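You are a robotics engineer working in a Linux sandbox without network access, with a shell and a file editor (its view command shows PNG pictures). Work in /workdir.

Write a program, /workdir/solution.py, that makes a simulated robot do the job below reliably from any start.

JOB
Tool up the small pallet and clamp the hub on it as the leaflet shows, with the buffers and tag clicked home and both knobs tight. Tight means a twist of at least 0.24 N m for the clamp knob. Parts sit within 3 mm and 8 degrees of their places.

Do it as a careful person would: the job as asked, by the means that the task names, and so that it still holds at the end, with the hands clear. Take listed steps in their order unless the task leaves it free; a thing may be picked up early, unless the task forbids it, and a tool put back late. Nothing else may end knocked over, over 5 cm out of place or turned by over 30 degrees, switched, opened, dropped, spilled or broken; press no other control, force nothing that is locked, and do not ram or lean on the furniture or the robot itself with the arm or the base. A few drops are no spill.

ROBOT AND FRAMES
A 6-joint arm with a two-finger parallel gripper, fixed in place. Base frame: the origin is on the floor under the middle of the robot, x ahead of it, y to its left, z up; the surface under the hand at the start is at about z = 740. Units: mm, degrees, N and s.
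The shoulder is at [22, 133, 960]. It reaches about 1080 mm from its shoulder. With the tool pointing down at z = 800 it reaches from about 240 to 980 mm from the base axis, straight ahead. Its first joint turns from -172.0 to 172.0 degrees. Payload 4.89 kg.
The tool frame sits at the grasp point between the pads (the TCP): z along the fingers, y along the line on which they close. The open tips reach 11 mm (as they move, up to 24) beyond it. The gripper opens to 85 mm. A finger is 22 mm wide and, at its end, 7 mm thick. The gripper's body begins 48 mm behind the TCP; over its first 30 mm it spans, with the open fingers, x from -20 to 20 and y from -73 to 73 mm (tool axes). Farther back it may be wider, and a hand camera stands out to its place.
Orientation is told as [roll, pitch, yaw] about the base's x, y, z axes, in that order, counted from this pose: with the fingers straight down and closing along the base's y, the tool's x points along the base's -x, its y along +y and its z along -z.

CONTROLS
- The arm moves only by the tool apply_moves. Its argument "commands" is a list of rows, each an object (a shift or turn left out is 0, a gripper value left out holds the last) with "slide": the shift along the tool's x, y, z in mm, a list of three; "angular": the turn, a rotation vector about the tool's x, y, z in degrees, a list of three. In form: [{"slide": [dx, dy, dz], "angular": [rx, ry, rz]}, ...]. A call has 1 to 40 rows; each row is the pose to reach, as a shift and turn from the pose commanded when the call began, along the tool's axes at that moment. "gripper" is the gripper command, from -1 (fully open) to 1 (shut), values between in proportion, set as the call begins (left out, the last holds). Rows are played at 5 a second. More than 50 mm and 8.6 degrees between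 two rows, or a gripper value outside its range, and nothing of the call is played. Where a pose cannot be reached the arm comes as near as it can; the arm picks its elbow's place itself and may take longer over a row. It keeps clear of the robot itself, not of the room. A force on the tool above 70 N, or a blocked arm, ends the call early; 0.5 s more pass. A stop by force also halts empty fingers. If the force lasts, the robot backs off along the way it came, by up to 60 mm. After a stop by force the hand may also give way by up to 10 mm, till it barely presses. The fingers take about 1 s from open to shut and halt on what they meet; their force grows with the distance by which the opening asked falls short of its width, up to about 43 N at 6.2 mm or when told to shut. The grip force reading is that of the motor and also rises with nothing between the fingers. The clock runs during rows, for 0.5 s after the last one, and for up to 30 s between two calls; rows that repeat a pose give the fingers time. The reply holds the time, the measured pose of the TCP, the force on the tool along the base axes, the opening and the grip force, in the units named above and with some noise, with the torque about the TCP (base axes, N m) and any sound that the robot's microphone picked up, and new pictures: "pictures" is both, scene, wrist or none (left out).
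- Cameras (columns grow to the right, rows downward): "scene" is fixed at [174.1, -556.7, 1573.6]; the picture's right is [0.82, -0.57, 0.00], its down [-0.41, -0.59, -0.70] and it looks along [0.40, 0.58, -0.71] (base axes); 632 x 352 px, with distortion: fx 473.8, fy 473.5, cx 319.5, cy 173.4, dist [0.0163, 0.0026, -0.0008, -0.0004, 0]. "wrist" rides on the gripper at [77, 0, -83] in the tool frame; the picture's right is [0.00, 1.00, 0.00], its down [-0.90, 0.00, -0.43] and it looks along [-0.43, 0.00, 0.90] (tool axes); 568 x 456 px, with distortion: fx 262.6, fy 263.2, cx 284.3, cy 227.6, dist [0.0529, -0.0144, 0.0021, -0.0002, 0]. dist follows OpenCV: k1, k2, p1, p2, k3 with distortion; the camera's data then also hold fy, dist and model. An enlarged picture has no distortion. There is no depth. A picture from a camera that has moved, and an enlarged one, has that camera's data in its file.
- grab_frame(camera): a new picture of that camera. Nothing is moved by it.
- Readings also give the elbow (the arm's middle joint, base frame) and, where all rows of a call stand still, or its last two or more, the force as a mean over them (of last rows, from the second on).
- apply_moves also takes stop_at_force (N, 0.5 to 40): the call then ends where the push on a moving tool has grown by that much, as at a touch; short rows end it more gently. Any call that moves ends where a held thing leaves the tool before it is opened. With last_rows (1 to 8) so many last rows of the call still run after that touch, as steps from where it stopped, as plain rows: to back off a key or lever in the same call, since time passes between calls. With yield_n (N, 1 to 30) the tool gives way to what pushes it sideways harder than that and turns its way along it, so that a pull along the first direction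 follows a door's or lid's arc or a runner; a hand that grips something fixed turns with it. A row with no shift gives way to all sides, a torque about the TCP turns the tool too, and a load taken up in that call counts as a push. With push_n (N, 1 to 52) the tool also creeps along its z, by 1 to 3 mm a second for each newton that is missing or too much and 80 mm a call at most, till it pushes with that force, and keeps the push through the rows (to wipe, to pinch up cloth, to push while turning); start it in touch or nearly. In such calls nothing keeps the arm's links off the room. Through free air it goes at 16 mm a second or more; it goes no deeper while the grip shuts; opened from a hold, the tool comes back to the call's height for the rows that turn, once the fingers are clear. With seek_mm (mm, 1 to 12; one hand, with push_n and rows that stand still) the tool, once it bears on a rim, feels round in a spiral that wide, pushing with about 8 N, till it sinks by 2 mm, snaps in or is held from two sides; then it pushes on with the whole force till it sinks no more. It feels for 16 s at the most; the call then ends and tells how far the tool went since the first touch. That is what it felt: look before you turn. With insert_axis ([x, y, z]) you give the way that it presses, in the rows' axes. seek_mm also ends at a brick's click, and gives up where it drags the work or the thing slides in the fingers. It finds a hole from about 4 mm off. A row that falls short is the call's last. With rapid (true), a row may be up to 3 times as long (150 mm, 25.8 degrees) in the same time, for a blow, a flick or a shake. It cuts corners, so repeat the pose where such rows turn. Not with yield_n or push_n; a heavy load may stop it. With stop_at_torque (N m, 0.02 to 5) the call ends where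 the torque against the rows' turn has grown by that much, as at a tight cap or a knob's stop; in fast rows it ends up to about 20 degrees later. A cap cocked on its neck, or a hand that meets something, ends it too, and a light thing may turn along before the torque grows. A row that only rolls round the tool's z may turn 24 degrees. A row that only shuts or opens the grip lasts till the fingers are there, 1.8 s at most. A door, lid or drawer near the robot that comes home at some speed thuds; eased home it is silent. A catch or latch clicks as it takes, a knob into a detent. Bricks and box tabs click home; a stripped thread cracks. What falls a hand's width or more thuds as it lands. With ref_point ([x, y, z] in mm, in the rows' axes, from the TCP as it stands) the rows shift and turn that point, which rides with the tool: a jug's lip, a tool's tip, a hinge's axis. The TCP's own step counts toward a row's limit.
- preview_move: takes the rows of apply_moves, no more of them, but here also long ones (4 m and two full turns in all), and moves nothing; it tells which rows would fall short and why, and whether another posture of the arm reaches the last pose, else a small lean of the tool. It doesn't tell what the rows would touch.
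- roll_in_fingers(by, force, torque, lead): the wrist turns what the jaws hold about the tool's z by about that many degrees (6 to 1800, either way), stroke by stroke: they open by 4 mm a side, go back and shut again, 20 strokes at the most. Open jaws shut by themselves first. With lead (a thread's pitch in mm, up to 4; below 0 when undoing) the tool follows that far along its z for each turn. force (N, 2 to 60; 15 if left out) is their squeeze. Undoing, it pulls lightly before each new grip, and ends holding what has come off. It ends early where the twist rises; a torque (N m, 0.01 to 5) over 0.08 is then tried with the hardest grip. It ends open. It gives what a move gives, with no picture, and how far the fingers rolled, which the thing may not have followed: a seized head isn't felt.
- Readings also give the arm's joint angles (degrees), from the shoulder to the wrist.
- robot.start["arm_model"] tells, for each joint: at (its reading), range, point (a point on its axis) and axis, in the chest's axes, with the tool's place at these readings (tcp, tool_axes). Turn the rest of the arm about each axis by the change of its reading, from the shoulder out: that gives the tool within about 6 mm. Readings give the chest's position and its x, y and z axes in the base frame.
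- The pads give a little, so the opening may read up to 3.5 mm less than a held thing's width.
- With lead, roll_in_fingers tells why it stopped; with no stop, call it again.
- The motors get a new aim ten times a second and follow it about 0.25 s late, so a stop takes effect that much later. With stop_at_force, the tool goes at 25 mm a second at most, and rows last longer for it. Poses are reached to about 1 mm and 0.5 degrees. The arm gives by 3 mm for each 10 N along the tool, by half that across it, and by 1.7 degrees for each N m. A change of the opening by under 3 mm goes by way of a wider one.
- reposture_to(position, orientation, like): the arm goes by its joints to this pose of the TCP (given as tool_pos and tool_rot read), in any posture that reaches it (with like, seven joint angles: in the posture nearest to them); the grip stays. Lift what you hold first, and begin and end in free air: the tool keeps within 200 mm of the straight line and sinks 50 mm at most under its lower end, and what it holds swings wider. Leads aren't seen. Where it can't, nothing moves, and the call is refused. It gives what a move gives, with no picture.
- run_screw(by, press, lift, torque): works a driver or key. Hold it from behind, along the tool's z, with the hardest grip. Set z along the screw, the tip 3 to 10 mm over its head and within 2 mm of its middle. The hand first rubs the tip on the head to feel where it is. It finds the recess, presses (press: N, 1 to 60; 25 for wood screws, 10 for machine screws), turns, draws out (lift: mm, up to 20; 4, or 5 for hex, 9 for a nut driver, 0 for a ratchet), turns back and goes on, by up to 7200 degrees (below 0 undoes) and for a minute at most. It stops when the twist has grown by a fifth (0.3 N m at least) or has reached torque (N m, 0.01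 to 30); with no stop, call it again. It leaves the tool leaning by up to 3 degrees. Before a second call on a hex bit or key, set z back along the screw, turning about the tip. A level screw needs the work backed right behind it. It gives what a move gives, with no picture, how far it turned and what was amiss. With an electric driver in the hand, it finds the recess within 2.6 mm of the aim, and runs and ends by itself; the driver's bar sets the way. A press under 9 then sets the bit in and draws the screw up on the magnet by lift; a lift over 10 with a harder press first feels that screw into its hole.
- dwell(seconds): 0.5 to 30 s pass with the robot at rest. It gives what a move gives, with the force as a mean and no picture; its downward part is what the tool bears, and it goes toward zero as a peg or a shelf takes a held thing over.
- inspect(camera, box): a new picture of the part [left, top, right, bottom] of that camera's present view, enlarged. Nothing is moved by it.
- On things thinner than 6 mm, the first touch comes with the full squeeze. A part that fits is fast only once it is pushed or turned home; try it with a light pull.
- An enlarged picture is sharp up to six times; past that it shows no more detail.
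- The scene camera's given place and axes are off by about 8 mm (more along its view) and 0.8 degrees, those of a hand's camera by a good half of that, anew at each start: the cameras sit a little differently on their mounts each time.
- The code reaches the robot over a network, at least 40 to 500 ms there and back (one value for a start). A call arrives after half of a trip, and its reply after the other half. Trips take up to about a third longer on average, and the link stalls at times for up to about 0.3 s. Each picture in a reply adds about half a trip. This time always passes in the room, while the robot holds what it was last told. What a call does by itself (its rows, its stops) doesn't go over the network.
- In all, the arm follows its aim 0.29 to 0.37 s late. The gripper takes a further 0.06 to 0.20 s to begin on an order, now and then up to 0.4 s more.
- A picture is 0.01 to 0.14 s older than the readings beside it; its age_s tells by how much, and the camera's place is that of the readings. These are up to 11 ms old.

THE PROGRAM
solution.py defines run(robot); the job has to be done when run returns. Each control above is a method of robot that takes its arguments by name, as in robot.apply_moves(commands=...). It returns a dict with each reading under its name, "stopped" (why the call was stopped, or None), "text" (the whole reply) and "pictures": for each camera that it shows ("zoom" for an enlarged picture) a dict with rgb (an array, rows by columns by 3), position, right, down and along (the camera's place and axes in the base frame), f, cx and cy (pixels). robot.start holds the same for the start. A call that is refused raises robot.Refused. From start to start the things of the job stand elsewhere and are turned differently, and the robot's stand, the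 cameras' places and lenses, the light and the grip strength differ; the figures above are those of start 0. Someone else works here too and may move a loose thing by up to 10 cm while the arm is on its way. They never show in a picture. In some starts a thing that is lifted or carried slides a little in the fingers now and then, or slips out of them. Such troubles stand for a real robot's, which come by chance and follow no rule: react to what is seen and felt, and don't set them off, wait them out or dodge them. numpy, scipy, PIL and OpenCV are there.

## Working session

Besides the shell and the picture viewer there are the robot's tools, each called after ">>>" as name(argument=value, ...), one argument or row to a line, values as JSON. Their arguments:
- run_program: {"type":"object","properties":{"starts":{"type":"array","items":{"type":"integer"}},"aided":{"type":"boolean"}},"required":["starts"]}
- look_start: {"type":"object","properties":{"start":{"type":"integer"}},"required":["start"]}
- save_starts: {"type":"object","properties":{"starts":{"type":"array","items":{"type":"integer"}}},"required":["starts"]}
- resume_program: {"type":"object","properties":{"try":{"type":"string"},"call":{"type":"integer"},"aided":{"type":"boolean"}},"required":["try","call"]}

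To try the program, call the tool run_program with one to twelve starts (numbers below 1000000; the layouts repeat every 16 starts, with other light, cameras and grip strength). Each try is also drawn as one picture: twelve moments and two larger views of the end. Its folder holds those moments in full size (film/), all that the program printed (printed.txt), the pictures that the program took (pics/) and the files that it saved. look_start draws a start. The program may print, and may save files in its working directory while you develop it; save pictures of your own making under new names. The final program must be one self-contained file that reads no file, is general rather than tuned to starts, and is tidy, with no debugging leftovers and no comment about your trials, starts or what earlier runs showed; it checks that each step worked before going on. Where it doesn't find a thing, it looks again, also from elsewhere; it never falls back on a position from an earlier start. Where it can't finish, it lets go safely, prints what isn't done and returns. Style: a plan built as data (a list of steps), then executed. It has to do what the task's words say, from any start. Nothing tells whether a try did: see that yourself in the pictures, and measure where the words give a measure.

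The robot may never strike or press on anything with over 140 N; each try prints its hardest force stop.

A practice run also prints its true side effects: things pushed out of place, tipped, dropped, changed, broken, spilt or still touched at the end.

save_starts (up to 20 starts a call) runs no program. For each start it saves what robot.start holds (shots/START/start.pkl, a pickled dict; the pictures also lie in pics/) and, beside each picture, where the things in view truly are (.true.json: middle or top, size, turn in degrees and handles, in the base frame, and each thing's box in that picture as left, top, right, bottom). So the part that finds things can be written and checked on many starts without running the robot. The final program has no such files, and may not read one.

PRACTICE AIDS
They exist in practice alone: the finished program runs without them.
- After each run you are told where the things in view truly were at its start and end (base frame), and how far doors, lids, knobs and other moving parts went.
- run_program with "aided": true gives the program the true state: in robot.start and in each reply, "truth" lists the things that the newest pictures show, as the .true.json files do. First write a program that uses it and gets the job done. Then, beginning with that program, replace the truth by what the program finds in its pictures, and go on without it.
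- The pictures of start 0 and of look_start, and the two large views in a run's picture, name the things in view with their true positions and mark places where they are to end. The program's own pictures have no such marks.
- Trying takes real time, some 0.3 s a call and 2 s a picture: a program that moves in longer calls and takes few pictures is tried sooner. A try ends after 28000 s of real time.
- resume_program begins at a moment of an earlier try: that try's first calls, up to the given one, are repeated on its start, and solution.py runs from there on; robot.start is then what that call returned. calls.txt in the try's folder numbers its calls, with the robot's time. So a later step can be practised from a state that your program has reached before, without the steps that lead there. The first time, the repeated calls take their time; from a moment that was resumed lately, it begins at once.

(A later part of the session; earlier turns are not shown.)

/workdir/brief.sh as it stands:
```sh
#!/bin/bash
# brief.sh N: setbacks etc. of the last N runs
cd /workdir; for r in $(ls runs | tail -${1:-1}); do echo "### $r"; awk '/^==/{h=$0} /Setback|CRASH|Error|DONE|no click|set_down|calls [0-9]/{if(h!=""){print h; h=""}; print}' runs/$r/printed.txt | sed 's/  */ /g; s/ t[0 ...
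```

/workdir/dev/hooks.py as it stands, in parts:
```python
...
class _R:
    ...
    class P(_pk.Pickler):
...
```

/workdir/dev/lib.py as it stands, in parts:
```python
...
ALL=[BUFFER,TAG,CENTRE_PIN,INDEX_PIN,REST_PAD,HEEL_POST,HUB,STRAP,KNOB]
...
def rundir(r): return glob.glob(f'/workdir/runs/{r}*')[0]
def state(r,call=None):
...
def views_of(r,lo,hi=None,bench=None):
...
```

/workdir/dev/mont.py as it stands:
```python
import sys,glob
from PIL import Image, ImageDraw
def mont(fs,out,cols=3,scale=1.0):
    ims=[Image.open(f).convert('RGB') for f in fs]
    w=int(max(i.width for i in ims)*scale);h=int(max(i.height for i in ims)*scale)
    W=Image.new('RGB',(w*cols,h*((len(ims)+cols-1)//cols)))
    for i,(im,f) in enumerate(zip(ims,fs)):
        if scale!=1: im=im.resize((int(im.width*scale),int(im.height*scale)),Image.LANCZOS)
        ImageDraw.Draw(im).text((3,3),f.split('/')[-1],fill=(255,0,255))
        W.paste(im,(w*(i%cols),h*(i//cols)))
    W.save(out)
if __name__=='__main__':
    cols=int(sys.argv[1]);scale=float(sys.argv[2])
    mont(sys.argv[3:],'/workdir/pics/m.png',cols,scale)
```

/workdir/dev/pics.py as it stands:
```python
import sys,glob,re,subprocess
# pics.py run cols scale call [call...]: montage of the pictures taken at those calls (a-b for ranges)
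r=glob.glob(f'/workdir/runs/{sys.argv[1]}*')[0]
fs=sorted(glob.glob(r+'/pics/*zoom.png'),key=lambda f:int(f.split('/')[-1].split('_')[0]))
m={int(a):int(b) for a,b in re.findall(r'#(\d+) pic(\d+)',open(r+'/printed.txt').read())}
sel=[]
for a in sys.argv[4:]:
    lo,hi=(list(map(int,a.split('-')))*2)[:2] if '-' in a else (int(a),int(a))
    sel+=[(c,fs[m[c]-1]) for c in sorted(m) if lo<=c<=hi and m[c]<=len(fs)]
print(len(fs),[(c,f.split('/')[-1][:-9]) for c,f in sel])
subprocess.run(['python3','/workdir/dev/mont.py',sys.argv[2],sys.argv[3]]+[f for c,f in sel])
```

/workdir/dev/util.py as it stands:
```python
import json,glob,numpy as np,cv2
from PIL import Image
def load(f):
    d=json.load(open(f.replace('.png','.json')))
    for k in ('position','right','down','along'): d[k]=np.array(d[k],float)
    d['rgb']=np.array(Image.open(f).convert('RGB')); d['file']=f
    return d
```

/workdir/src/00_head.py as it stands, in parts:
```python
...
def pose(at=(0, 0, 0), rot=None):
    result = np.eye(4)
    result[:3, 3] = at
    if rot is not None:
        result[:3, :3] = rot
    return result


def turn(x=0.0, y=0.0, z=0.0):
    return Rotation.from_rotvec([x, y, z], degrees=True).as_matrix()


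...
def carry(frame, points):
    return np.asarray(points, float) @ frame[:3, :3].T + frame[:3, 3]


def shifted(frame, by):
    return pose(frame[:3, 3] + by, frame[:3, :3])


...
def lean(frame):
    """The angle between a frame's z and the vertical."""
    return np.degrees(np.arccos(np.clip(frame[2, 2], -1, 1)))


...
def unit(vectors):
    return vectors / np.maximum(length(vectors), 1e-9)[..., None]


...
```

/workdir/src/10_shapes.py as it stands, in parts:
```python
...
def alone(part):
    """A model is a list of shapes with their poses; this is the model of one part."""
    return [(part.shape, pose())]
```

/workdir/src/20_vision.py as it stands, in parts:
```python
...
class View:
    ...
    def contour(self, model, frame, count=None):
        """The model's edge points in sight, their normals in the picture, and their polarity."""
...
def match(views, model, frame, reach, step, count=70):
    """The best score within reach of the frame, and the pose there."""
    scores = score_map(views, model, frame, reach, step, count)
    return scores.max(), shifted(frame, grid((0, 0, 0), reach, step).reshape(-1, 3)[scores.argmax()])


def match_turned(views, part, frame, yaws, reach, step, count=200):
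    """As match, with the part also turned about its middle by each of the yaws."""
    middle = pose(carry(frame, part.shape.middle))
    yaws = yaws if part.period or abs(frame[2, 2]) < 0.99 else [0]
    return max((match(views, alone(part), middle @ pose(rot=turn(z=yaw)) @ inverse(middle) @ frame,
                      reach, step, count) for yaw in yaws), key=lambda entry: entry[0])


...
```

>>> run_program(
  starts=[1,2,4,6],
)

```text
start 1: the program ran to its end; ended at 1160 s after 523 calls; force stops 0; side effects: none; picture: runs/015_start1/film.png
truly, at the start (base frame, mm): small pallet middle [665.0, 149.0, 773.0], turned -87.0 degrees; rest pad middle [526.0, 219.0, 752.0], turned 92.0 degrees; rest pad middle [551.0, 527.0, 752.0], turned 24.0 degrees; rest pad middle [637.0, 306.0, 752.0], turned -122.0 degrees; centre pin middle [826.0, 536.0, 763.0], turned -83.0 degrees; index pin middle [663.0, 570.0, 758.0], turned 149.0 degrees; heel post middle [532.0, 88.0, 762.0], turned -58.0 degrees; strap clamp middle [422.0, 427.0, 746.0], turned -16.0 degrees; heel post middle [792.0, -243.0, 762.0], turned 93.0 degrees; strap clamp middle [465.0, -137.0, 746.0], turned -151.0 degrees; flanged hub middle [766.0, 398.0, 756.0], turned -87.0 degrees; corner buffer middle [633.0, -323.0, 753.0], turned -101.0 degrees; corner buffer middle [505.0, 31.0, 753.0], turned 19.0 degrees; corner buffer middle [565.0, -221.0, 753.0], turned 87.0 degrees; corner buffer middle [812.0, -126.0, 753.0], turned -118.0 degrees; data tag middle [746.0, -31.0, 750.0], turned -22.0 degrees
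truly, at the end (base frame, mm): small pallet middle [665.0, 150.0, 773.0], turned -87.0 degrees; rest pad middle [648.0, 118.0, 758.0], turned 112.0 degrees; centre pin middle [665.0, 150.0, 769.0], turned -118.0 degrees; index pin middle [630.0, 148.0, 764.0], turned 122.0 degrees; heel post middle [660.0, 245.0, 768.0], turned 35.0 degrees; strap clamp middle [662.0, 221.0, 789.0], turned 94.0 degrees; heel post middle [669.0, 54.0, 768.0], turned 46.0 degrees; strap clamp middle [668.0, 80.0, 789.0], turned -88.0 degrees; flanged hub middle [665.0, 150.0, 787.0], turned -87.0 degrees; corner buffer middle [727.0, 259.0, 760.0], turned -38.0 degrees; corner buffer middle [738.0, 47.0, 760.0], turned 12.0 degrees; corner buffer middle [602.0, 40.0, 760.0], turned -1.0 degrees; corner buffer middle [591.0, 252.0, 760.0], turned 15.0 degrees; data tag middle [596.0, 202.0, 759.0], turned 1.0 degrees; clamp knob middle [668.0, 86.0, 808.0], turned -120.0 degrees; clamp knob middle [661.0, 213.0, 808.0], turned 160.0 degrees
                                                                                                                                                                                                                                                                                                                                                                                                                                                                                                                                                                                                                                                                                                                                                                                                                                                                                                                                                                                                                                                                                                                                                                                                                                                                                                                                                                                                              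                                                                                                                                                                                                                                                                                                                                                                                                                                                                                                                                                                                                                                                                                                                                                                                                                                                                                                                                                                                                                                                                                                                                                   calls 523 pics 159 cpu 57 real 939

start 2: the program ran to its end; ended at 1274 s after 525 calls; force stops 0; side effects: none; picture: runs/015_start2/film.png
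truly, at the start (base frame, mm): small pallet middle [478.0, 186.0, 773.0], turned 171.0 degrees; rest pad middle [559.0, 358.0, 752.0], turned 102.0 degrees; rest pad middle [480.0, 327.0, 752.0], turned 134.0 degrees; rest pad middle [784.0, 300.0, 752.0], turned 11.0 degrees; centre pin middle [543.0, 614.0, 763.0], turned -44.0 degrees; index pin middle [648.0, 654.0, 758.0], turned -110.0 degrees; heel post middle [766.0, 206.0, 762.0], turned -16.0 degrees; strap clamp middle [503.0, 531.0, 746.0], turned -51.0 degrees; heel post middle [481.0, 16.0, 762.0], turned 174.0 degrees; strap clamp middle [683.0, 246.0, 746.0], turned 14.0 degrees; flanged hub middle [781.0, 536.0, 756.0], turned -91.0 degrees; corner buffer middle [763.0, 158.0, 753.0], turned 84.0 degrees; corner buffer middle [571.0, -52.0, 753.0], turned -81.0 degrees; corner buffer middle [600.0, -196.0, 753.0], turned 50.0 degrees; corner buffer middle [768.0, 60.0, 753.0], turned -3.0 degrees; data tag middle [704.0, 73.0, 750.0], turned -92.0 degrees
truly, at the end (base frame, mm): small pallet middle [477.0, 185.0, 773.0], turned 171.0 degrees; rest pad middle [471.0, 149.0, 758.0], turned 55.0 degrees; centre pin middle [477.0, 185.0, 769.0], turned -30.0 degrees; index pin middle [483.0, 220.0, 764.0], turned -119.0 degrees; heel post middle [383.0, 200.0, 768.0], turned 135.0 degrees; strap clamp middle [547.0, 174.0, 789.0], turned -8.0 degrees; heel post middle [571.0, 170.0, 768.0], turned -165.0 degrees; strap clamp middle [407.0, 196.0, 789.0], turned 171.0 degrees; flanged hub middle [478.0, 186.0, 787.0], turned -101.0 degrees; corner buffer middle [362.0, 135.0, 760.0], turned -35.0 degrees; corner buffer middle [571.0, 101.0, 760.0], turned -81.0 degrees; corner buffer middle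 [383.0, 269.0, 760.0], turned -179.0 degrees; corner buffer middle [592.0, 235.0, 760.0], turned 18.0 degrees; data tag middle [543.0, 241.0, 759.0], turned -52.0 degrees; clamp knob middle [540.0, 175.0, 808.0], turned -88.0 degrees; clamp knob middle [414.0, 195.0, 808.0], turned -104.0 degrees
                                                                                                                                                                                                                                                                                                                                                                                                                                                                                                                                                                                                                                                                                                                                                                                                                                                                                                                                                                                                                                                                                                                                                                                                                                                                                                                                                                                                                                                                                                                                                                                                                                                                                                                                                                                                                                                                                                                                                                                                                                                                                                                                                                                     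                                                                                                                                                                                                                                                                                                                                                                            calls 525 pics 168 cpu 68 real 962

start 4: the program ran to its end; ended at 489 s after 309 calls; force stops 0; side effects: pt buffer2 is still touched; picture: runs/015_start4/film.png
truly, at the start (base frame, mm): small pallet middle [559.0, 252.0, 773.0], turned -80.0 degrees; rest pad middle [547.0, 636.0, 752.0], turned 120.0 degrees; rest pad middle [638.0, 438.0, 752.0], turned -11.0 degrees; rest pad middle [535.0, 580.0, 752.0], turned -170.0 degrees; centre pin middle [686.0, 669.0, 763.0], turned -42.0 degrees; index pin middle [707.0, 279.0, 758.0], turned -110.0 degrees; heel post middle [708.0, 224.0, 762.0], turned 36.0 degrees; strap clamp middle [534.0, 470.0, 746.0], turned -15.0 degrees; heel post middle [811.0, -77.0, 762.0], turned 12.0 degrees; strap clamp middle [524.0, -105.0, 746.0], turned 12.0 degrees; flanged hub middle [764.0, 585.0, 756.0], turned -89.0 degrees; corner buffer middle [809.0, -27.0, 753.0], turned -6.0 degrees; corner buffer middle [774.0, 74.0, 753.0], turned -35.0 degrees; corner buffer middle [710.0, 143.0, 753.0], turned 101.0 degrees; corner buffer middle [462.0, 68.0, 753.0], turned -98.0 degrees; data tag middle [608.0, -192.0, 750.0], turned -151.0 degrees
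truly, at the end (base frame, mm): small pallet middle [558.0, 252.0, 773.0], turned -80.0 degrees; rest pad middle [547.0, 636.0, 752.0], turned 120.0 degrees; rest pad middle [638.0, 438.0, 752.0], turned -11.0 degrees; rest pad middle [535.0, 580.0, 752.0], turned -170.0 degrees; centre pin middle [686.0, 669.0, 763.0], turned -42.0 degrees; index pin middle [707.0, 279.0, 758.0], turned -110.0 degrees; strap clamp middle [534.0, 470.0, 746.0], turned -15.0 degrees; heel post middle [811.0, -77.0, 762.0], turned 12.0 degrees; strap clamp middle [524.0, -105.0, 746.0], turned 12.0 degrees; flanged hub middle [764.0, 585.0, 756.0], turned -89.0 degrees; corner buffer middle [473.0, 345.0, 760.0], turned 134.0 degrees; corner buffer middle [609.0, 372.0, 795.0], turned -108.0 degrees; corner buffer middle [510.0, 136.0, 760.0], turned -178.0 degrees; clamp knob middle [781.0, 141.0, 753.0], turned 125.0 degrees; pin board middle [650.0, 540.0, 749.0], turned -90.0 degrees; pallet leaflet middle [922.0, 236.0, 873.0], turned -91.0 degrees
                                                                                                                                                                                                                                                                                                                                                                                                                                                                                                                                                                                                                                                                                                                                                                                                                                                                                                                                                                                                                                                                                                                                                                                                                                                                                                                                                                                                 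                                                                                                                                                                                                                                                                                                                                                                                                                                                                                                                                                                                                                                                                                                                                                                                                                                                                                                                                                                                                                                                                                                                                                                 calls 309 pics 86 cpu 47 real 393

start 6: the program ran to its end; ended at 625 s after 370 calls; force stops 0; side effects: pt centre is still touched; picture: runs/015_start6/film.png
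truly, at the start (base frame, mm): small pallet middle [656.0, 210.0, 773.0], turned -3.0 degrees; rest pad middle [502.0, 339.0, 752.0], turned -139.0 degrees; rest pad middle [832.0, 310.0, 752.0], turned 0.0 degrees; rest pad middle [746.0, 384.0, 752.0], turned 175.0 degrees; centre pin middle [919.0, 448.0, 763.0], turned -27.0 degrees; index pin middle [602.0, 381.0, 758.0], turned -166.0 degrees; heel post middle [520.0, -59.0, 762.0], turned 13.0 degrees; strap clamp middle [833.0, 627.0, 746.0], turned -152.0 degrees; heel post middle [745.0, -206.0, 762.0], turned -95.0 degrees; strap clamp middle [487.0, 48.0, 746.0], turned 44.0 degrees; flanged hub middle [825.0, 495.0, 756.0], turned -99.0 degrees; corner buffer middle [829.0, -18.0, 753.0], turned 32.0 degrees; corner buffer middle [645.0, -200.0, 753.0], turned 88.0 degrees; corner buffer middle [826.0, 157.0, 753.0], turned -156.0 degrees; corner buffer middle [563.0, -39.0, 753.0], turned -119.0 degrees; data tag middle [605.0, 36.0, 750.0], turned -142.0 degrees
truly, at the end (base frame, mm): small pallet middle [656.0, 210.0, 773.0], turned -3.0 degrees; rest pad middle [502.0, 339.0, 752.0], turned -139.0 degrees; rest pad middle [832.0, 310.0, 752.0], turned 0.0 degrees; rest pad middle [746.0, 384.0, 752.0], turned 175.0 degrees; centre pin middle [657.0, 210.0, 803.0], turned -124.0 degrees; index pin middle [654.0, 174.0, 764.0], turned 171.0 degrees; strap clamp middle [833.0, 627.0, 746.0], turned -152.0 degrees; heel post middle [745.0, -206.0, 762.0], turned -95.0 degrees; strap clamp middle [487.0, 48.0, 746.0], turned 44.0 degrees; flanged hub middle [825.0, 495.0, 756.0], turned -99.0 degrees; corner buffer middle [766.0, 272.0, 760.0], turned 109.0 degrees; corner buffer middle [554.0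, 283.0, 760.0], turned -125.0 degrees; corner buffer middle [758.0, 136.0, 760.0], turned -169.0 degrees; corner buffer middle [546.0, 148.0, 760.0], turned 148.0 degrees; data tag middle [596.0, 147.0, 759.0], turned 115.0 degrees; clamp knob middle [823.0, 371.0, 753.0], turned -36.0 degrees
                                                                                                                                                                                                                                                                                                                                                                                                                                                                                                                                                                                                                                                                                                                                                                                                                                                                                                                                                                                                                                                                                                                                                                                                                                                                                                                                                                                                                                                                                                                                                                                                                                                                                                                                                                                                                                                                                                                                                                                                                                                                                                                                                                                        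                                                                                                                                                                                                                                                                                                                                                                         calls 370 pics 109 cpu 65 real 468
```

```bash
cd /workdir; ./brief.sh 4
```

```text
### 015_start1
== centre pin (0, 0) call 191
 set_down [ 3.44 0.04 42.96] ax[-8.2 -0.1] yaw-149.6
== clamp knob (64, 0) call 505
ALL DONE
 calls 523 pics 159 cpu 57 real 939
### 015_start2
== rest pad (0, 36) call 214
Setback: a move ended early (stopped in row 11: the held thing left the tool; the commanded pose is now the measured one).
== rest pad (31.18, -18) call 281
 set_down [ 3.01 0. 35.88] ax[-27.1 -0. ] yaw-90.2
== clamp knob (64, 0) call 507
ALL DONE
 calls 525 pics 168 cpu 68 real 962
### 015_start4
== corner buffer (106, 68) call 99
Setback: the fingers did not close on the corner buffer.
== corner buffer (106, 68) call 109
Setback: the corner buffer was not where it had been seen.
== corner buffer (-106, 68) call 145
Setback: the corner buffer stopped 8.7 mm short of its place.
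== corner buffer (-106, 68) call 177
Setback: the corner buffer stopped 8.7 mm short of its place.
== corner buffer (-106, 68) call 199
Setback: the corner buffer stopped 8.9 mm short of its place.
== corner buffer (-106, 68) call 221
Setback: the corner buffer stopped 8.6 mm short of its place.
== corner buffer (-106, 68) call 243
Setback: the corner buffer stopped 8.9 mm short of its place.
== corner buffer (-106, 68) call 265
Setback: the corner buffer stopped 10.8 mm short of its place.
== corner buffer (-106, 68) call 287
Setback: the corner buffer stopped 11.3 mm short of its place.
NOT DONE corner buffer
 calls 309 pics 86 cpu 47 real 393
### 015_start6
== centre pin (0, 0) call 200
 set_down [-13.24 0.04 39.58] ax[30.4 -0.1] yaw-34.3
== centre pin (0, 0) call 217
Setback: the centre pin does not sit in its place.
== centre pin (0, 0) call 250
Setback: the centre pin stopped 17.3 mm short of its place.
== centre pin (0, 0) call 282
Setback: the centre pin stopped 15.5 mm short of its place.
== centre pin (0, 0) call 304
Setback: the centre pin stopped 13.7 mm short of its place.
== centre pin (0, 0) call 326
Setback: the centre pin stopped 13.3 mm short of its place.
== centre pin (0, 0) call 348
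Setback: the centre pin stopped 2.6 mm short of its place.
NOT DONE centre pin
 calls 370 pics 109 cpu 65 real 468
```

```bash
cd /workdir && cat > seg.sh <<'EOF'
#!/bin/bash
# seg.sh RUN FROM TO [v]: log between two calls; v keeps the per-call lines
awk -v a=$2 -v b=$3 '/^      #/{n=substr($1,2)+0} n>=a&&n<=b' /workdir/runs/$1*/printed.txt | { [ "$4" = v ] && cat || grep -v '^      #\|match track'; } | sed 's/  */ /g; s/stop_at_force/saf/; s/stopped in row/STOP/; s/: the force on the tool changed.*//' | cut -c1-${W:-190}
EOF
chmod +x seg.sh; ./seg.sh 015_start4 99 112; ./seg.sh 015_start4 105 108 v;  ./seg.sh 015_start4 145 200; python3 dev/pics.py 015_start4 4 0.6 100-112 146-160
```

```text
 pallet [557.9 251.8 740.9] lean0.0 yaw-80.0
 examine [-0.49 0.09 -1. ] [0.66, 0.66, 0.63, 0.61, 0.55, 0.48, 0.44, 0.39, 0.38, 0.34, 0.28, 0.24]
== corner buffer (106, 68) call 99 t190.7 cpu35
 grasp [0. 0. 1.] r 717
 grasp [0. 0. 1.] r 718
 match pick 0.63 [ 0. -0.5 0. ]
 match pick 0.65 [-0.5 0. 0. ]
Setback: the fingers did not close on the corner buffer.
== corner buffer (106, 68) call 109 t209.7 cpu35
 grasp [0. 0. 1.] r 718
 #105 pic48
 match pick 0.63 [ 0. -0.5 0. ]
 match pick 0.65 [-0.5 0. 0. ]
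 #106 t204.0 apply 11 {'saf': 8} [773.8, 74.2, 779.7] [0.1, 0.1, 0.1] F [0.3, -0.9, 0.0] Mz 0.03 o 34.1 
 #107 t205.7 apply 1 {'gripper': 1.0} [773.9, 74.2, 779.7] [0.1, 0.1, 0.1] F [-0.5, -0.3, 0.4] Mz 0.03 o 0.2 
 #108 t207.3 apply 1 {'gripper': 0.2} [773.9, 74.1, 779.8] [0.1, 0.1, 0.1] F [-0.2, 0.4, -0.5] Mz 0.01 o 34.1 
 pallet [557.9 251.7 740.8] lean0.0 yaw-80.0
 examine [-0.09 -0.49 -1. ] [0.72, 0.69, 0.63, 0.62, 0.58, 0.49, 0.42, 0.41, 0.39, 0.35, 0.29, 0.25]
== corner buffer (-106, 68) call 145 t266.3 cpu44
 grasp [30. 0. 1.] r 644
 grasp [30. 0. 1.] r 644
 match pick 0.55 [-2. -1.5 0. ]
 match pick 0.56 [0. 0. 0.]
 inhand 0.39 [ 2.04 -0.68 36.14] ax[-0.3 -0.1] yaw-150.0 exp [ 0.94 0.03 36.09] ax[-0.2 -0.1] yaw-150.0
 pallet [558.2 251.5 741.1] lean0.0 yaw-80.1
 pallet [558.1 251.6 741. ] lean0.0 yaw-80.1
 inhand 0.34 [ 1.98 -0.71 36.71] ax[-0.9 -0.1] yaw-150.0 exp [ 2.04 -0.68 36.14] ax[-0.3 -0.1] yaw-150.0
 lower left 8.82 xy [0.03 0.58] []
 lower left 8.92 xy [-0.03 -0.64] []
 lower left 8.92 xy [-0.04 0.12] []
 lower left 8.82 xy [ 0.1 -0.29] []
 lower left 8.72 xy [0.21 0.35] []
Setback: the corner buffer stopped 8.7 mm short of its place.
== corner buffer (-106, 68) call 177 t313.2 cpu45
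 pallet [558.1 251.7 741.2] lean0.0 yaw-80.0
 pallet [557.9 251.8 741. ] lean0.0 yaw-80.1
 inhand 0.34 [ 1.89 -0.69 36.75] ax[-0.8 -0.1] yaw-150.0 exp [ 2.04 -0.68 36.14] ax[-0.3 -0.1] yaw-150.0
 lower left 8.83 xy [0.05 0.09] []
 lower left 8.73 xy [-0.32 -0.24] []
 lower left 8.63 xy [0.27 0.12] []
 lower left 8.73 xy [-0.79 -0.99] []
 lower left 8.73 xy [ 0.62 -0.05] []
Setback: the corner buffer stopped 8.7 mm short of its place.
== corner buffer (-106, 68) call 199 t343.2 cpu45
86 [(102, '121'), (105, '124'), (112, '132'), (148, '172'), (151, '176'), (154, '179'), (157, '182'), (159, '184'), (160, '185')]
```

View /workdir/pics/m.png

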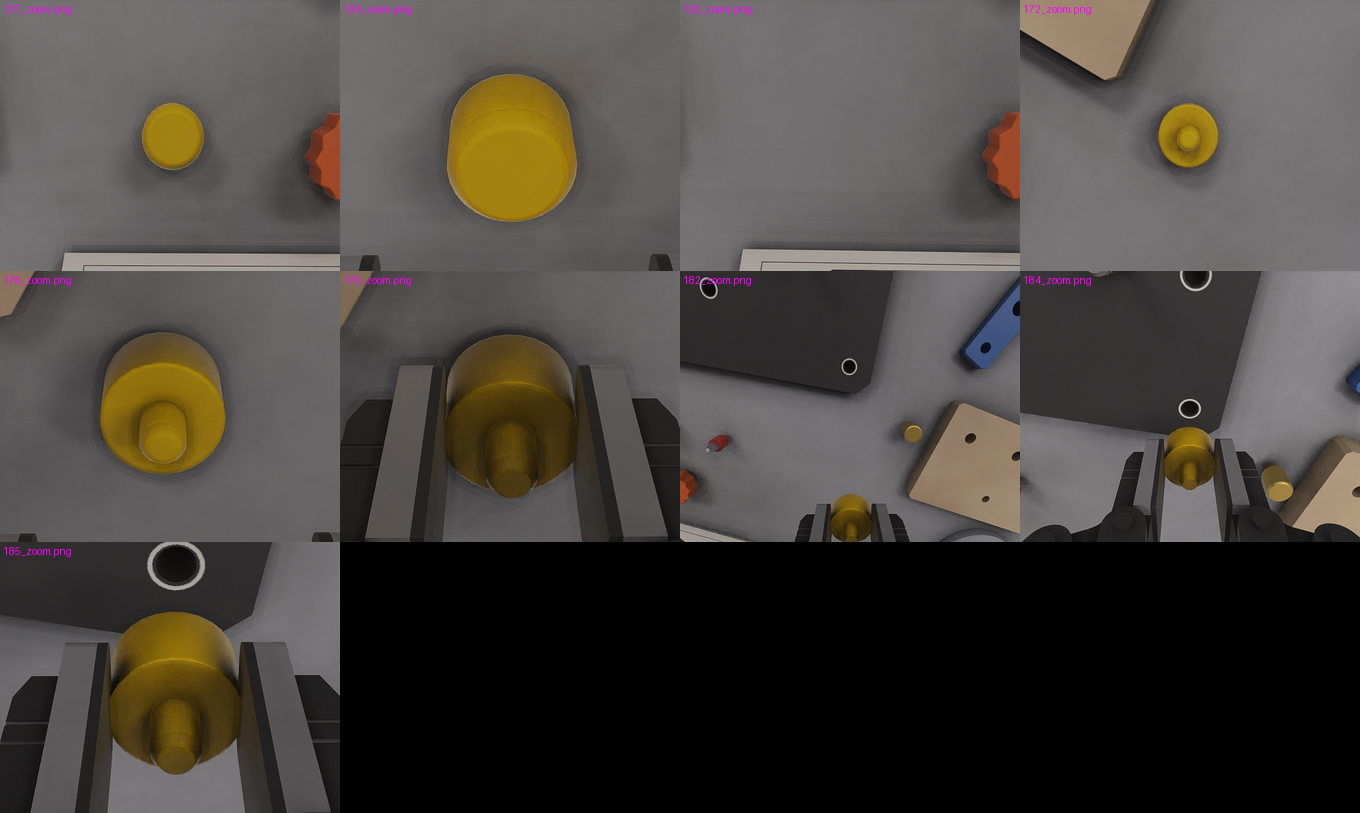

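```bash
cd /workdir && W=400 ./seg.sh 015_start4 112 125 | grep stock; ./seg.sh 015_start6 201 265; python3 dev/pics.py 015_start6 4 0.6 201-240 251-259
```

```text
 stock corner buffer 0.82 [709. 143. 755.]; clamp knob 0.82 [780. 141. 754.]; clamp knob 0.81 [765. 247. 754.]; corner buffer 0.75 [700. 66. 755.]; index pin 0.58 [707. 279. 759.]; heel post 0.53 [707. 224. 763.]; heel post 0.50 [810. -78. 763.]
 grasp [150. -32. 0.] r 970
 match pick 0.53 [-0.5 0. 0. ]
 match pick 0.55 [0. 0. 0.]
 inhand 0.52 [-14.13 -0.64 39.13] ax[30.5 -0.1] yaw-34.4 exp [-13.24 0.04 39.58] ax[30.4 -0.1] yaw-34.3
 set_down [-13.24 0.04 39.58] ax[30.4 -0.1] yaw-34.3
 inhand 0.58 [-14.49 -0.61 39.08] ax[30.9 -0.1] yaw-34.5 exp [-14.13 -0.64 39.13] ax[30.5 -0.1] yaw-34.4
== centre pin (0, 0) call 217 t393.4 cpu40
 grasp [30.05 0. 1. ] r 648
 grasp [30.05 0. 1. ] r 649
 match pick 0.48 [-0.5 0. 0. ]
 match pick 0.49 [0. 0. 0.]
 inhand 0.46 [ 0.35 -0.71 45.15] ax[0. 0.1] yaw-20.3 exp [ 0.16 -0.08 45.09] ax[-0. 0.2] yaw-20.3
 pallet [656.8 209.1 740.2] lean0.0 yaw-3.1
 pallet [656.9 209.2 740.6] lean0.0 yaw-3.1
 inhand 0.52 [-0.49 -0.76 45.64] ax[0.5 0. ] yaw-20.3 exp [ 0.35 -0.71 45.15] ax[0. 0.1] yaw-20.3
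 lower left -0.89 xy [-0.38 0.29] []
 pallet [656.9 209.3 740.3] lean0.0 yaw-3.1
 examine None [0.32, 0.33, 0.32, 0.27, 0.23, 0.2, 0.15, 0.13, 0.09, 0.06, 0.09, 0.1]
 stock clamp knob 0.81 [723. 29. 753.]; rest pad 0.73 [502. 338. 753.]; rest pad 0.65 [833. 309. 753.]; rest pad 0.64 [747. 383. 753.]; centre pin 0.39 [654. 209. 779.]
Setback: the centre pin does not sit in its place.
== centre pin (0, 0) call 250 t440.2 cpu62
 grasp [50. 0. 1.] r 630
 grasp [60. 0. 1.] r 631
 match pick 0.47 [-1.5 -3.5 0. ]
 match pick 0.46 [0. 0. 0.]
 inhand 0.29 [-0.38 -1. 45.06] ax[0.2 0.1] yaw-119.9 exp [-0.26 -0.05 45.04] ax[-0.2 0.1] yaw-119.9
 pallet [656.9 209.3 740.2] lean0.0 yaw-3.1
 pallet [657. 209.3 740.4] lean0.0 yaw-3.1
 inhand 0.3 [ 2.78 -1.52 45.31] ax[-0.8 0. ] yaw-119.9 exp [-0.38 -1. 45.06] ax[0.2 0.1] yaw-119.9
109 [(204, '235'), (207, '238'), (210, '241'), (213, '244'), (220, '252'), (223, '255'), (226, '259'), (229, '262'), (231, '264'), (232, '265'), (240, '274'), (253, '288'), (256, '291'), (259, '294')]
```

View /workdir/pics/m.png

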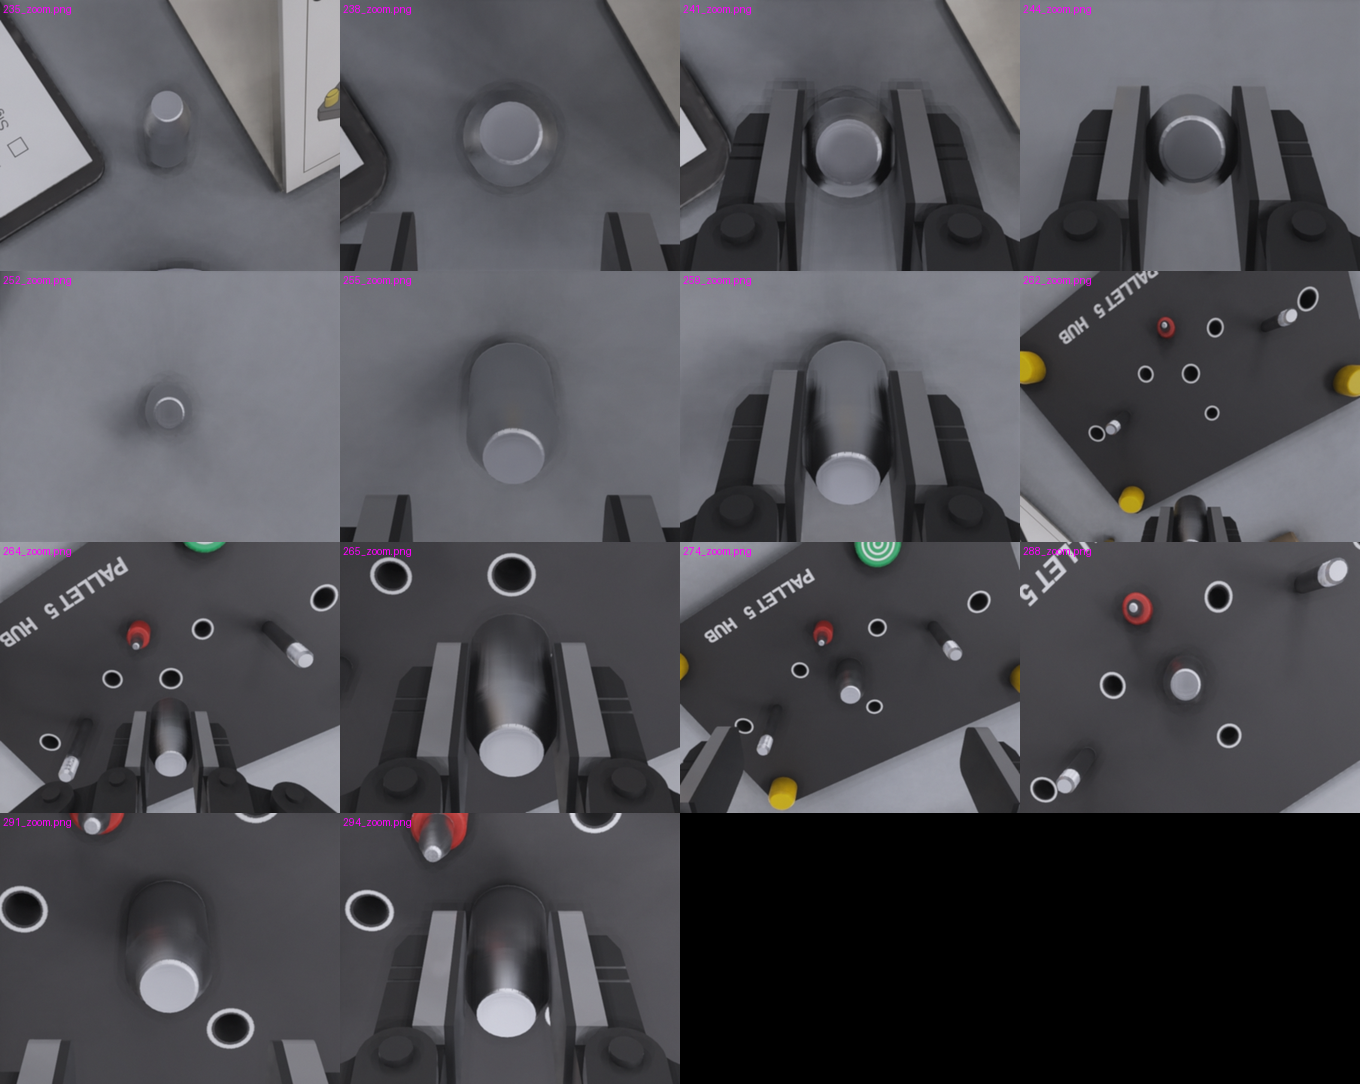

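```bash
cd /workdir && W=150 ./seg.sh 015_start2 222 226 v; W=330 ./seg.sh 015_start2 226 236 | grep stock; ./seg.sh 015_start2 282 312 | grep -v 'pallet\|match'; for r in 1 2; do echo; awk '/^==/{printf "\n%s %s: ",$2,$3} /lower/{printf "L%s ",$3} /inhand/{printf "h%s ",$2} /examine/{s=$0; sub(/.*examine /,"",s); gsub(/ +/," ",s); printf "E%s",substr(s,1,52)}' runs/015_start$r/printed.txt; done; grep -h roll_ runs/015_start[12]/printed.txt | sed 's/{.by[^}]*}//; s/F \[.*o 4[0-9.]*//' | cut -c1-200
```

```text
 #222 t408.2 apply 1 {'gripper': 1.0} [558.8, 356.7, 777.6] [-0.2, -0.3, 20.1] F [0.6, -0.9, 0.0] Mz 0.01 o 15.9 
 #223 pic84
 inhand 0.55 [-1.13 -0.04 37.19] ax[-0.1 -0.2] yaw-159.9 exp [-0.9 0.06 37.21] ax[-0.3 -0.2] yaw-159.9
 #224 t410.1 apply 4 {} [559.7, 357.0, 791.9] [-0.2, -0.3, 20.1] F [-0.4, -0.1, -0.1] Mz 0.0 o 15.9 
 #225 t413.0 apply 17 {} [553.3, 229.3, 863.5] [0.2, -0.1, -14.6] F [0.1, -1.0, 0.6] Mz 0.0 o 0.0 STOP 11: the held thing left the tool; the commanded
Setback: a move ended early (STOP 11: the held thing left the tool; the commanded pose is now the measured one).
== rest pad (0, 36) call 225 t413.0 cpu40
 #226 t415.2 apply 1 {'gripper': -1.0} [553.2, 230.9, 863.3] [0.2, -0.1, -14.4] F [0.1, -0.4, 0.2] Mz 0.02 o 85.4 
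 stock strap clamp 0.81 [683. 246. 747.]; rest pad 0.77 [480. 326. 753.]; clamp knob 0.67 [636. 364. 754.]; heel post 0.56 [481. 16. 763.]; rest pad 0.52 [542. 361. 749.] LEAN90; heel post 0.40 [766. 205. 763.]
 grasp [108. -62. 0.] r 603
 inhand 0.48 [ 2.61 -0.04 35.12] ax[-27.2 -0. ] yaw-90.1 exp [ 3.01 0. 35.88] ax[-27.1 -0. ] yaw-90.2
 set_down [ 3.01 0. 35.88] ax[-27.1 -0. ] yaw-90.2
 inhand 0.53 [ 2.04 0.03 36.14] ax[-27.9 -0.2] yaw-90.0 exp [ 2.61 -0.04 35.12] ax[-27.2 -0. ] yaw-90.1
== rest pad (31.18, -18) call 297 t546.7 cpu55
 grasp [30.23 0. 1. ] r 594
 grasp [30.23 0. 1. ] r 594
 inhand 0.54 [-1.11 -0.06 37.12] ax[ 0.1 -0.1] yaw-79.9 exp [-0.56 0.05 37.19] ax[-0.1 -0.2] yaw-79.9
 inhand 0.64 [-1.59 -0.02 37.3 ] ax[ 0.7 -0.1] yaw-79.9 exp [-1.11 -0.06 37.12] ax[ 0.1 -0.1] yaw-79.9


corner buffer: h0.51 h0.57 L-0.3 E[-0. 0. -1.] [0.66, 0.66, 0.64, 0.64, 0.59, 0.48, 0.
corner buffer: h0.54 h0.56 L-0.19 E[-0. 0. -1.] [0.66, 0.66, 0.64, 0.62, 0.55, 0.46, 0.
corner buffer: h0.52 h0.55 L-0.68 E[-0.03 -0.5 -1. ] [0.7, 0.69, 0.64, 0.62, 0.55, 0.48
corner buffer: h0.56 h0.55 L-0.65 E[-0.03 -0.5 -1. ] [0.71, 0.68, 0.63, 0.62, 0.57, 0.4
data tag: h0.77 h0.77 L0.11 E[ 0. 0. -0.] [0.82, 0.84, 0.85, 0.83, 0.75, 0.69, 0.
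index pin: h0.52 h0.43 L-0.55 E[-0.5 0.03 -1. ] [0.54, 0.54, 0.49, 0.37, 0.3, 0.26,
centre pin: h0.5 h0.45 
centre pin: h0.49 h0.54 L-0.91 E[-0.47 0.52 -1. ] [0.48, 0.48, 0.47, 0.45, 0.3, 0.27
rest pad: h0.53 h0.6 L-1.69 E[-0. 0. -1.] [0.64, 0.65, 0.62, 0.42, 0.32, 0.28, 0.
rest pad: h0.56 h0.59 L-1.85 E[ 0.03 0.5 -1. ] [0.61, 0.61, 0.54, 0.39, 0.31, 0.26
rest pad: h0.52 h0.6 L-1.67 E[-0. 0. -1.] [0.62, 0.63, 0.6, 0.46, 0.32, 0.29, 0.2
heel post: h0.48 h0.5 L-0.4 E[ 0.02 0.5 -1. ] [0.61, 0.59, 0.5, 0.41, 0.37, 0.33,
heel post: h0.47 h0.5 L-1.24 E[-0.03 -0.5 -1. ] [0.62, 0.61, 0.49, 0.4, 0.37, 0.34
flanged hub: h0.75 h0.82 L-0.02 E[ 0.03 0.5 -1. ] [0.87, 0.86, 0.86, 0.77, 0.55, 0.4,
strap clamp: h0.77 h0.77 L-0.75 E[ 0.03 0.5 -1. ] [0.75, 0.76, 0.75, 0.65, 0.57, 0.49
strap clamp: h0.74 h0.74 L-0.46 E[-0.52 -0.47 -1. ] [0.77, 0.76, 0.75, 0.71, 0.65, 0.
clamp knob: h0.6 h0.67 L6.33 E[-0. 0. -1.] [0.7, 0.69, 0.57, 0.34, 0.18, 0.13, 0.1
clamp knob: h0.67 h0.66 L6.31 E[ 0. 0. -1.] [0.71, 0.7, 0.69, 0.6, 0.36, 0.21, 0.16
clamp knob: E[-0. 0. -1.] [0.71, 0.7, 0.68, 0.58, 0.35, 0.2, 0.15E[ 0.5 -0.03 -1. ] [0.7, 0.7, 0.66, 0.52, 0.32, 0.17,
clamp knob: E[ 0. 0. -1.] [0.71, 0.71, 0.67, 0.49, 0.27, 0.15, 0.E[-0.5 0.02 -1. ] [0.71, 0.7, 0.69, 0.61, 0.41, 0.24,

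corner buffer: h0.56 h0.55 L-0.73 E[ 0.49 0.08 -1. ] [0.72, 0.7, 0.64, 0.64, 0.58, 0.5,
corner buffer: h0.53 h0.58 L-0.18 E[-0. 0. -1.] [0.66, 0.67, 0.65, 0.65, 0.62, 0.54, 0.
corner buffer: h0.56 h0.57 L-0.35 E[ 0. -0. -1.] [0.65, 0.65, 0.64, 0.64, 0.63, 0.57, 0
corner buffer: h0.55 h0.59 L-0.37 E[ 0.49 0.08 -1. ] [0.71, 0.69, 0.64, 0.63, 0.57, 0.5
data tag: h0.75 h0.74 L0.32 E[-0.41 -0.57 -1. ] [0.83, 0.85, 0.84, 0.84, 0.8, 0.7
index pin: h0.43 h0.41 L-1.18 E[-0.08 0.49 -1. ] [0.57, 0.57, 0.55, 0.45, 0.34, 0.2
centre pin: h0.47 h0.49 L-0.27 E[-0.41 -0.57 -1. ] [0.46, 0.46, 0.45, 0.44, 0.36, 0.
rest pad: h0.55 
rest pad: h0.57 h0.66 L-0.87 E[-0.57 0.41 -1. ] [0.62, 0.64, 0.64, 0.64, 0.59, 0.4
rest pad: h0.52 h0.63 L-1.19 E[-0.49 -0.08 -1. ] [0.65, 0.64, 0.64, 0.48, 0.34, 0.
rest pad: h0.48 h0.53 
rest pad: h0.54 h0.64 L-1.75 E[-0.08 0.49 -1. ] [0.67, 0.66, 0.59, 0.42, 0.33, 0.2
heel post: h0.49 h0.53 L-0.91 E[ 0.49 0.08 -1. ] [0.65, 0.56, 0.49, 0.44, 0.38, 0.3
heel post: h0.44 h0.52 L-0.7 E[-0.57 0.41 0. ] [0.53, 0.55, 0.5, 0.41, 0.34, 0.29,
flanged hub: h0.77 h0.81 L-0.06 E[ 0.08 -0.49 -0. ] [0.82, 0.85, 0.84, 0.8, 0.68, 0.5
strap clamp: h0.76 h0.78 L-0.42 E[-0.58 0.41 -1. ] [0.77, 0.77, 0.77, 0.74, 0.64, 0.5
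strap clamp: h0.77 h0.76 L-0.9 E[ 0.49 0.08 -1. ] [0.77, 0.76, 0.75, 0.72, 0.65, 0.5
clamp knob: h0.65 h0.68 L5.96 E[-0. 0. -1.] [0.72, 0.71, 0.65, 0.49, 0.3, 0.22, 0.1
clamp knob: h0.67 h0.69 L7.15 E[ 0. -0. -1.] [0.69, 0.69, 0.6, 0.43, 0.28, 0.17, 0.
clamp knob: E[ 0. 0. -1.] [0.71, 0.7, 0.63, 0.45, 0.28, 0.17, 0.1E[ 0.49 0.08 -1. ] [0.71, 0.69, 0.62, 0.45, 0.26, 0.1
clamp knob: E[ 0. -0. -1.] [0.7, 0.7, 0.65, 0.52, 0.35, 0.21, 0.1E[ 0. -0. -1.] [0.7, 0.71, 0.66, 0.49, 0.27, 0.15, 0.      #433 t775.8 roll_ 0  [661.8, 213.6, 833.8] [-0.2, -0.9, -147.6] F [0.6, -0.4, -0.8] Mz 0.02 o 50.0  {'fingers rolled': 1140.0, 'strokes': 7}
      #434 t841.4 roll_ 0  [662.0, 213.1, 831.1] [-1.1, -0.3, -147.2]   {'fingers rolled': 900.0, 'strokes': 6}
      #435 t868.3 roll_ 0  [661.6, 213.0, 831.3] [-0.3, 0.6, -86.5] F [-0.6, 0.2, -0.1] Mz -0.01 o 50.2 the twist at the wrist rose to the torque asked for {'fingers rolled': 129.0, 'strokes': 3}
      #459 t968.9 roll_ 0  [667.8, 85.3, 837.2] [-1.0, 0.1, -157.0]   {'fingers rolled': 970.0, 'strokes': 6}
      #460 t1035.1 roll_ 0  [668.2, 85.7, 834.1] [-0.3, 0.1, -157.0] F [-0.8, 0.1, 0.4] Mz -0.04 o 50.1  {'fingers rolled': 900.0, 'strokes': 6}
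      #461 t1073.4 roll_ 0  [667.5, 85.8, 833.4] [0.4, 0.3, -60.8]  the twist at the wrist rose to the torque asked for {'fingers rolled': 305.0, 'strokes': 4}
      #457 t894.6 roll_ 0  [540.3, 174.9, 837.0] [0.0, 0.1, -149.1]   {'fingers rolled': 1040.0, 'strokes': 7}
      #458 t962.0 roll_ 0  [540.8, 174.8, 835.2] [-0.6, 0.5, -149.1]   {'fingers rolled': 900.0, 'strokes': 6}
      #459 t1000.7 roll_ 0  [540.3, 174.5, 835.0] [1.1, 0.0, -6.7]  the twist at the wrist rose to the torque asked for {'fingers rolled': 253.0, 'strokes': 4}
      #483 t1099.5 roll_ 0  [413.5, 195.0, 837.5] [0.5, -0.3, -139.3]   {'fingers rolled': 1030.0, 'strokes': 6}
      #484 t1168.1 roll_ 0  [413.9, 195.3, 835.5] [0.2, -0.3, -139.2]   {'fingers rolled': 900.0, 'strokes': 6}
      #485 t1206.3 roll_ 0  [413.9, 195.2, 835.0] [0.1, 0.1, 14.1]  the twist at the wrist rose to the torque asked for {'fingers rolled': 252.0, 'strokes': 4}
```

```bash
cd /workdir && cat > dev/picks.py <<'EOF'
def picks(r):
    """(part, call of above, call of close) for every pick of a run"""
    L=open(rundir(r)+'/printed.txt').read().split('\n'); out=[]; pics=[]
    for l in L:
        if l.startswith('=='): part=[p for p in ALL if p.name in l][0]; pics=[]; c0=int(re.search(r'call (\d+)',l)[1]); done=False
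        m=re.search(r'#(\d+) pic',l)
        if m: pics.append(int(m[1]))
        if 'match pick' in l and not done: out.append((part,c0,pics[-2],pics[-1])); done=True
    return out
def meet(a,b):
    A=[];B=[]
    for v in (a,b):
        d=unit(v.camera[:3,:3]@np.r_[(np.array(v.rgb.shape[1::-1])/2-v.centre)/v.f,1]); P=np.eye(3)-np.outer(d,d); A.append(P); B.append(P@v.eye)
    return np.linalg.lstsq(np.vstack(A),np.concatenate(B),rcond=None)[0]
EOF
cat > dev/t_rest.py <<'EOF'
exec(open('/workdir/dev/lib.py').read()); exec(open('/workdir/dev/picks.py').read())
rows=[]
for r in sys.argv[1:]:
    for part,c0,ca,cc in picks(r):
        b=state(r,c0).bench; V=views_of(r,ca,bench=b)+views_of(r,cc,bench=b); spot=meet(*V); res=[]
        for rest in [pose()]+part.shape.lies:
            period = part.period if abs(rest[2, 2]) > 0.99 else 360
            base = shifted(rest, -carry(rest, part.shape.middle) * [1, 1, 0])
            fr=max((match(V, alone(part), pose((*spot[:2], b.table), turn(z=yaw)) @ base, 10, 2.0, 80) for yaw in np.arange(0, max(period, 1), 10 if period == 30 else 15)),key=lambda e:e[0])[1]
            fr=match_turned(V, part, fr, (-6, -3, 0, 3, 6), 2.4, 0.8)[1]
            s,fr=match(V,alone(part),fr,0.8,0.4,200)
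            n=sum(len(v.contour(alone(part),fr)[0]) for v in V)
            res.append(f'{lean(rest):.0f}:{s:.2f}/{n}')
        rows.append(f'{part.name[-6:]} {r[-2:]} {cc} '+' '.join(res))
print('\n'.join(sorted(rows)))
EOF
python3 dev/t_rest.py 015_start1 015_start2 015_start4 015_start6
```

```text
 clamp t1 374 0:0.82/272 90:0.16/209 180:0.78/202
 clamp t1 397 0:0.83/268 90:0.16/268 180:0.79/198
 clamp t2 396 0:0.88/272 90:0.36/201 180:0.85/202
 clamp t2 419 0:0.82/272 90:0.18/265 180:0.78/202
buffer t1 105 0:0.76/204 180:0.50/177 90:0.29/219 51:0.45/212
buffer t1 128 0:0.77/202 180:0.50/178 90:0.26/223 51:0.44/216
buffer t1 59 0:0.76/203 180:0.52/177 90:0.33/219 51:0.47/212
buffer t1 82 0:0.76/203 180:0.49/176 90:0.31/220 51:0.45/214
buffer t2 105 0:0.77/201 180:0.51/173 90:0.30/221 51:0.47/217
buffer t2 128 0:0.75/199 180:0.50/170 90:0.25/224 51:0.45/216
buffer t2 59 0:0.76/201 180:0.50/172 90:0.31/221 51:0.47/217
buffer t2 82 0:0.77/201 180:0.51/171 90:0.29/223 51:0.47/214
buffer t4 105 0:0.75/199 180:0.50/175 90:0.28/220 51:0.46/214
buffer t4 128 0:0.75/199 180:0.50/175 90:0.29/220 51:0.46/215
buffer t4 151 0:0.55/200 180:0.80/175 90:0.28/223 51:0.46/214
buffer t4 59 0:0.76/205 180:0.54/181 90:0.33/220 51:0.44/211
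buffer t4 82 0:0.76/199 180:0.51/176 90:0.28/219 51:0.45/214
buffer t6 105 0:0.75/202 180:0.50/178 90:0.27/224 51:0.44/212
buffer t6 128 0:0.74/202 180:0.50/175 90:0.31/223 51:0.48/215
buffer t6 59 0:0.78/203 180:0.51/177 90:0.32/224 51:0.46/215
buffer t6 82 0:0.75/204 180:0.51/175 90:0.27/220 51:0.45/215
ed hub t1 351 0:0.88/483 180:0.39/140
ed hub t2 373 0:0.89/513 180:0.48/157
ex pin t1 174 0:0.69/112 90:0.13/183 107:0.13/165
ex pin t2 174 0:0.66/111 90:0.17/186 107:0.19/168
ex pin t6 183 0:0.68/112 90:0.14/182 107:0.15/166
l post t1 305 0:0.58/160 90:0.12/245
l post t1 328 0:0.56/160 90:0.18/242
l post t2 326 0:0.65/157 90:0.11/246
l post t2 349 0:0.63/157 90:0.13/247
p knob t1 420 0:0.80/162 90:0.19/259 180:0.32/247 59:0.33/181
p knob t1 446 0:0.80/163 90:0.19/259 180:0.35/247 59:0.26/197
p knob t2 444 0:0.79/158 90:0.19/258 180:0.32/242 59:0.29/196
p knob t2 470 0:0.78/160 90:0.15/258 180:0.35/244 59:0.24/202
re pin t1 197 0:0.58/201 90:0.24/251 180:0.43/212
re pin t1 213 0:0.48/172 90:0.16/276 180:0.40/179
re pin t2 197 0:0.56/171 90:0.15/270 180:0.45/176
re pin t6 207 0:0.51/169 90:0.10/274 180:0.28/174
re pin t6 223 0:0.51/172 90:0.11/266 180:0.43/177
re pin t6 256 0:0.36/173 90:0.16/267 180:0.32/179
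st pad t1 236 0:0.74/163 180:0.42/142 90:0.30/181 65:0.38/190
st pad t1 259 0:0.72/164 180:0.39/141 90:0.31/182 65:0.40/189
st pad t1 282 0:0.74/163 180:0.43/140 90:0.31/183 65:0.41/188
st pad t2 220 0:0.73/157 180:0.39/141 90:0.28/184 65:0.37/194
st pad t2 241 0:0.74/157 180:0.42/140 90:0.29/185 65:0.36/191
st pad t2 264 0:0.73/159 180:0.37/140 90:0.27/185 65:0.35/190
st pad t2 287 0:0.30/185 180:0.44/165 90:0.62/188 65:0.38/168
st pad t2 303 0:0.73/161 180:0.41/140 90:0.29/184 65:0.35/191
ta tag t1 151 0:0.90/378 180:0.68/210 90:0.29/404 46:0.64/387
ta tag t2 151 0:0.90/364 180:0.68/204 90:0.27/398 46:0.64/388
ta tag t6 160 0:0.90/377 180:0.71/209 90:0.33/305 46:0.65/387
```

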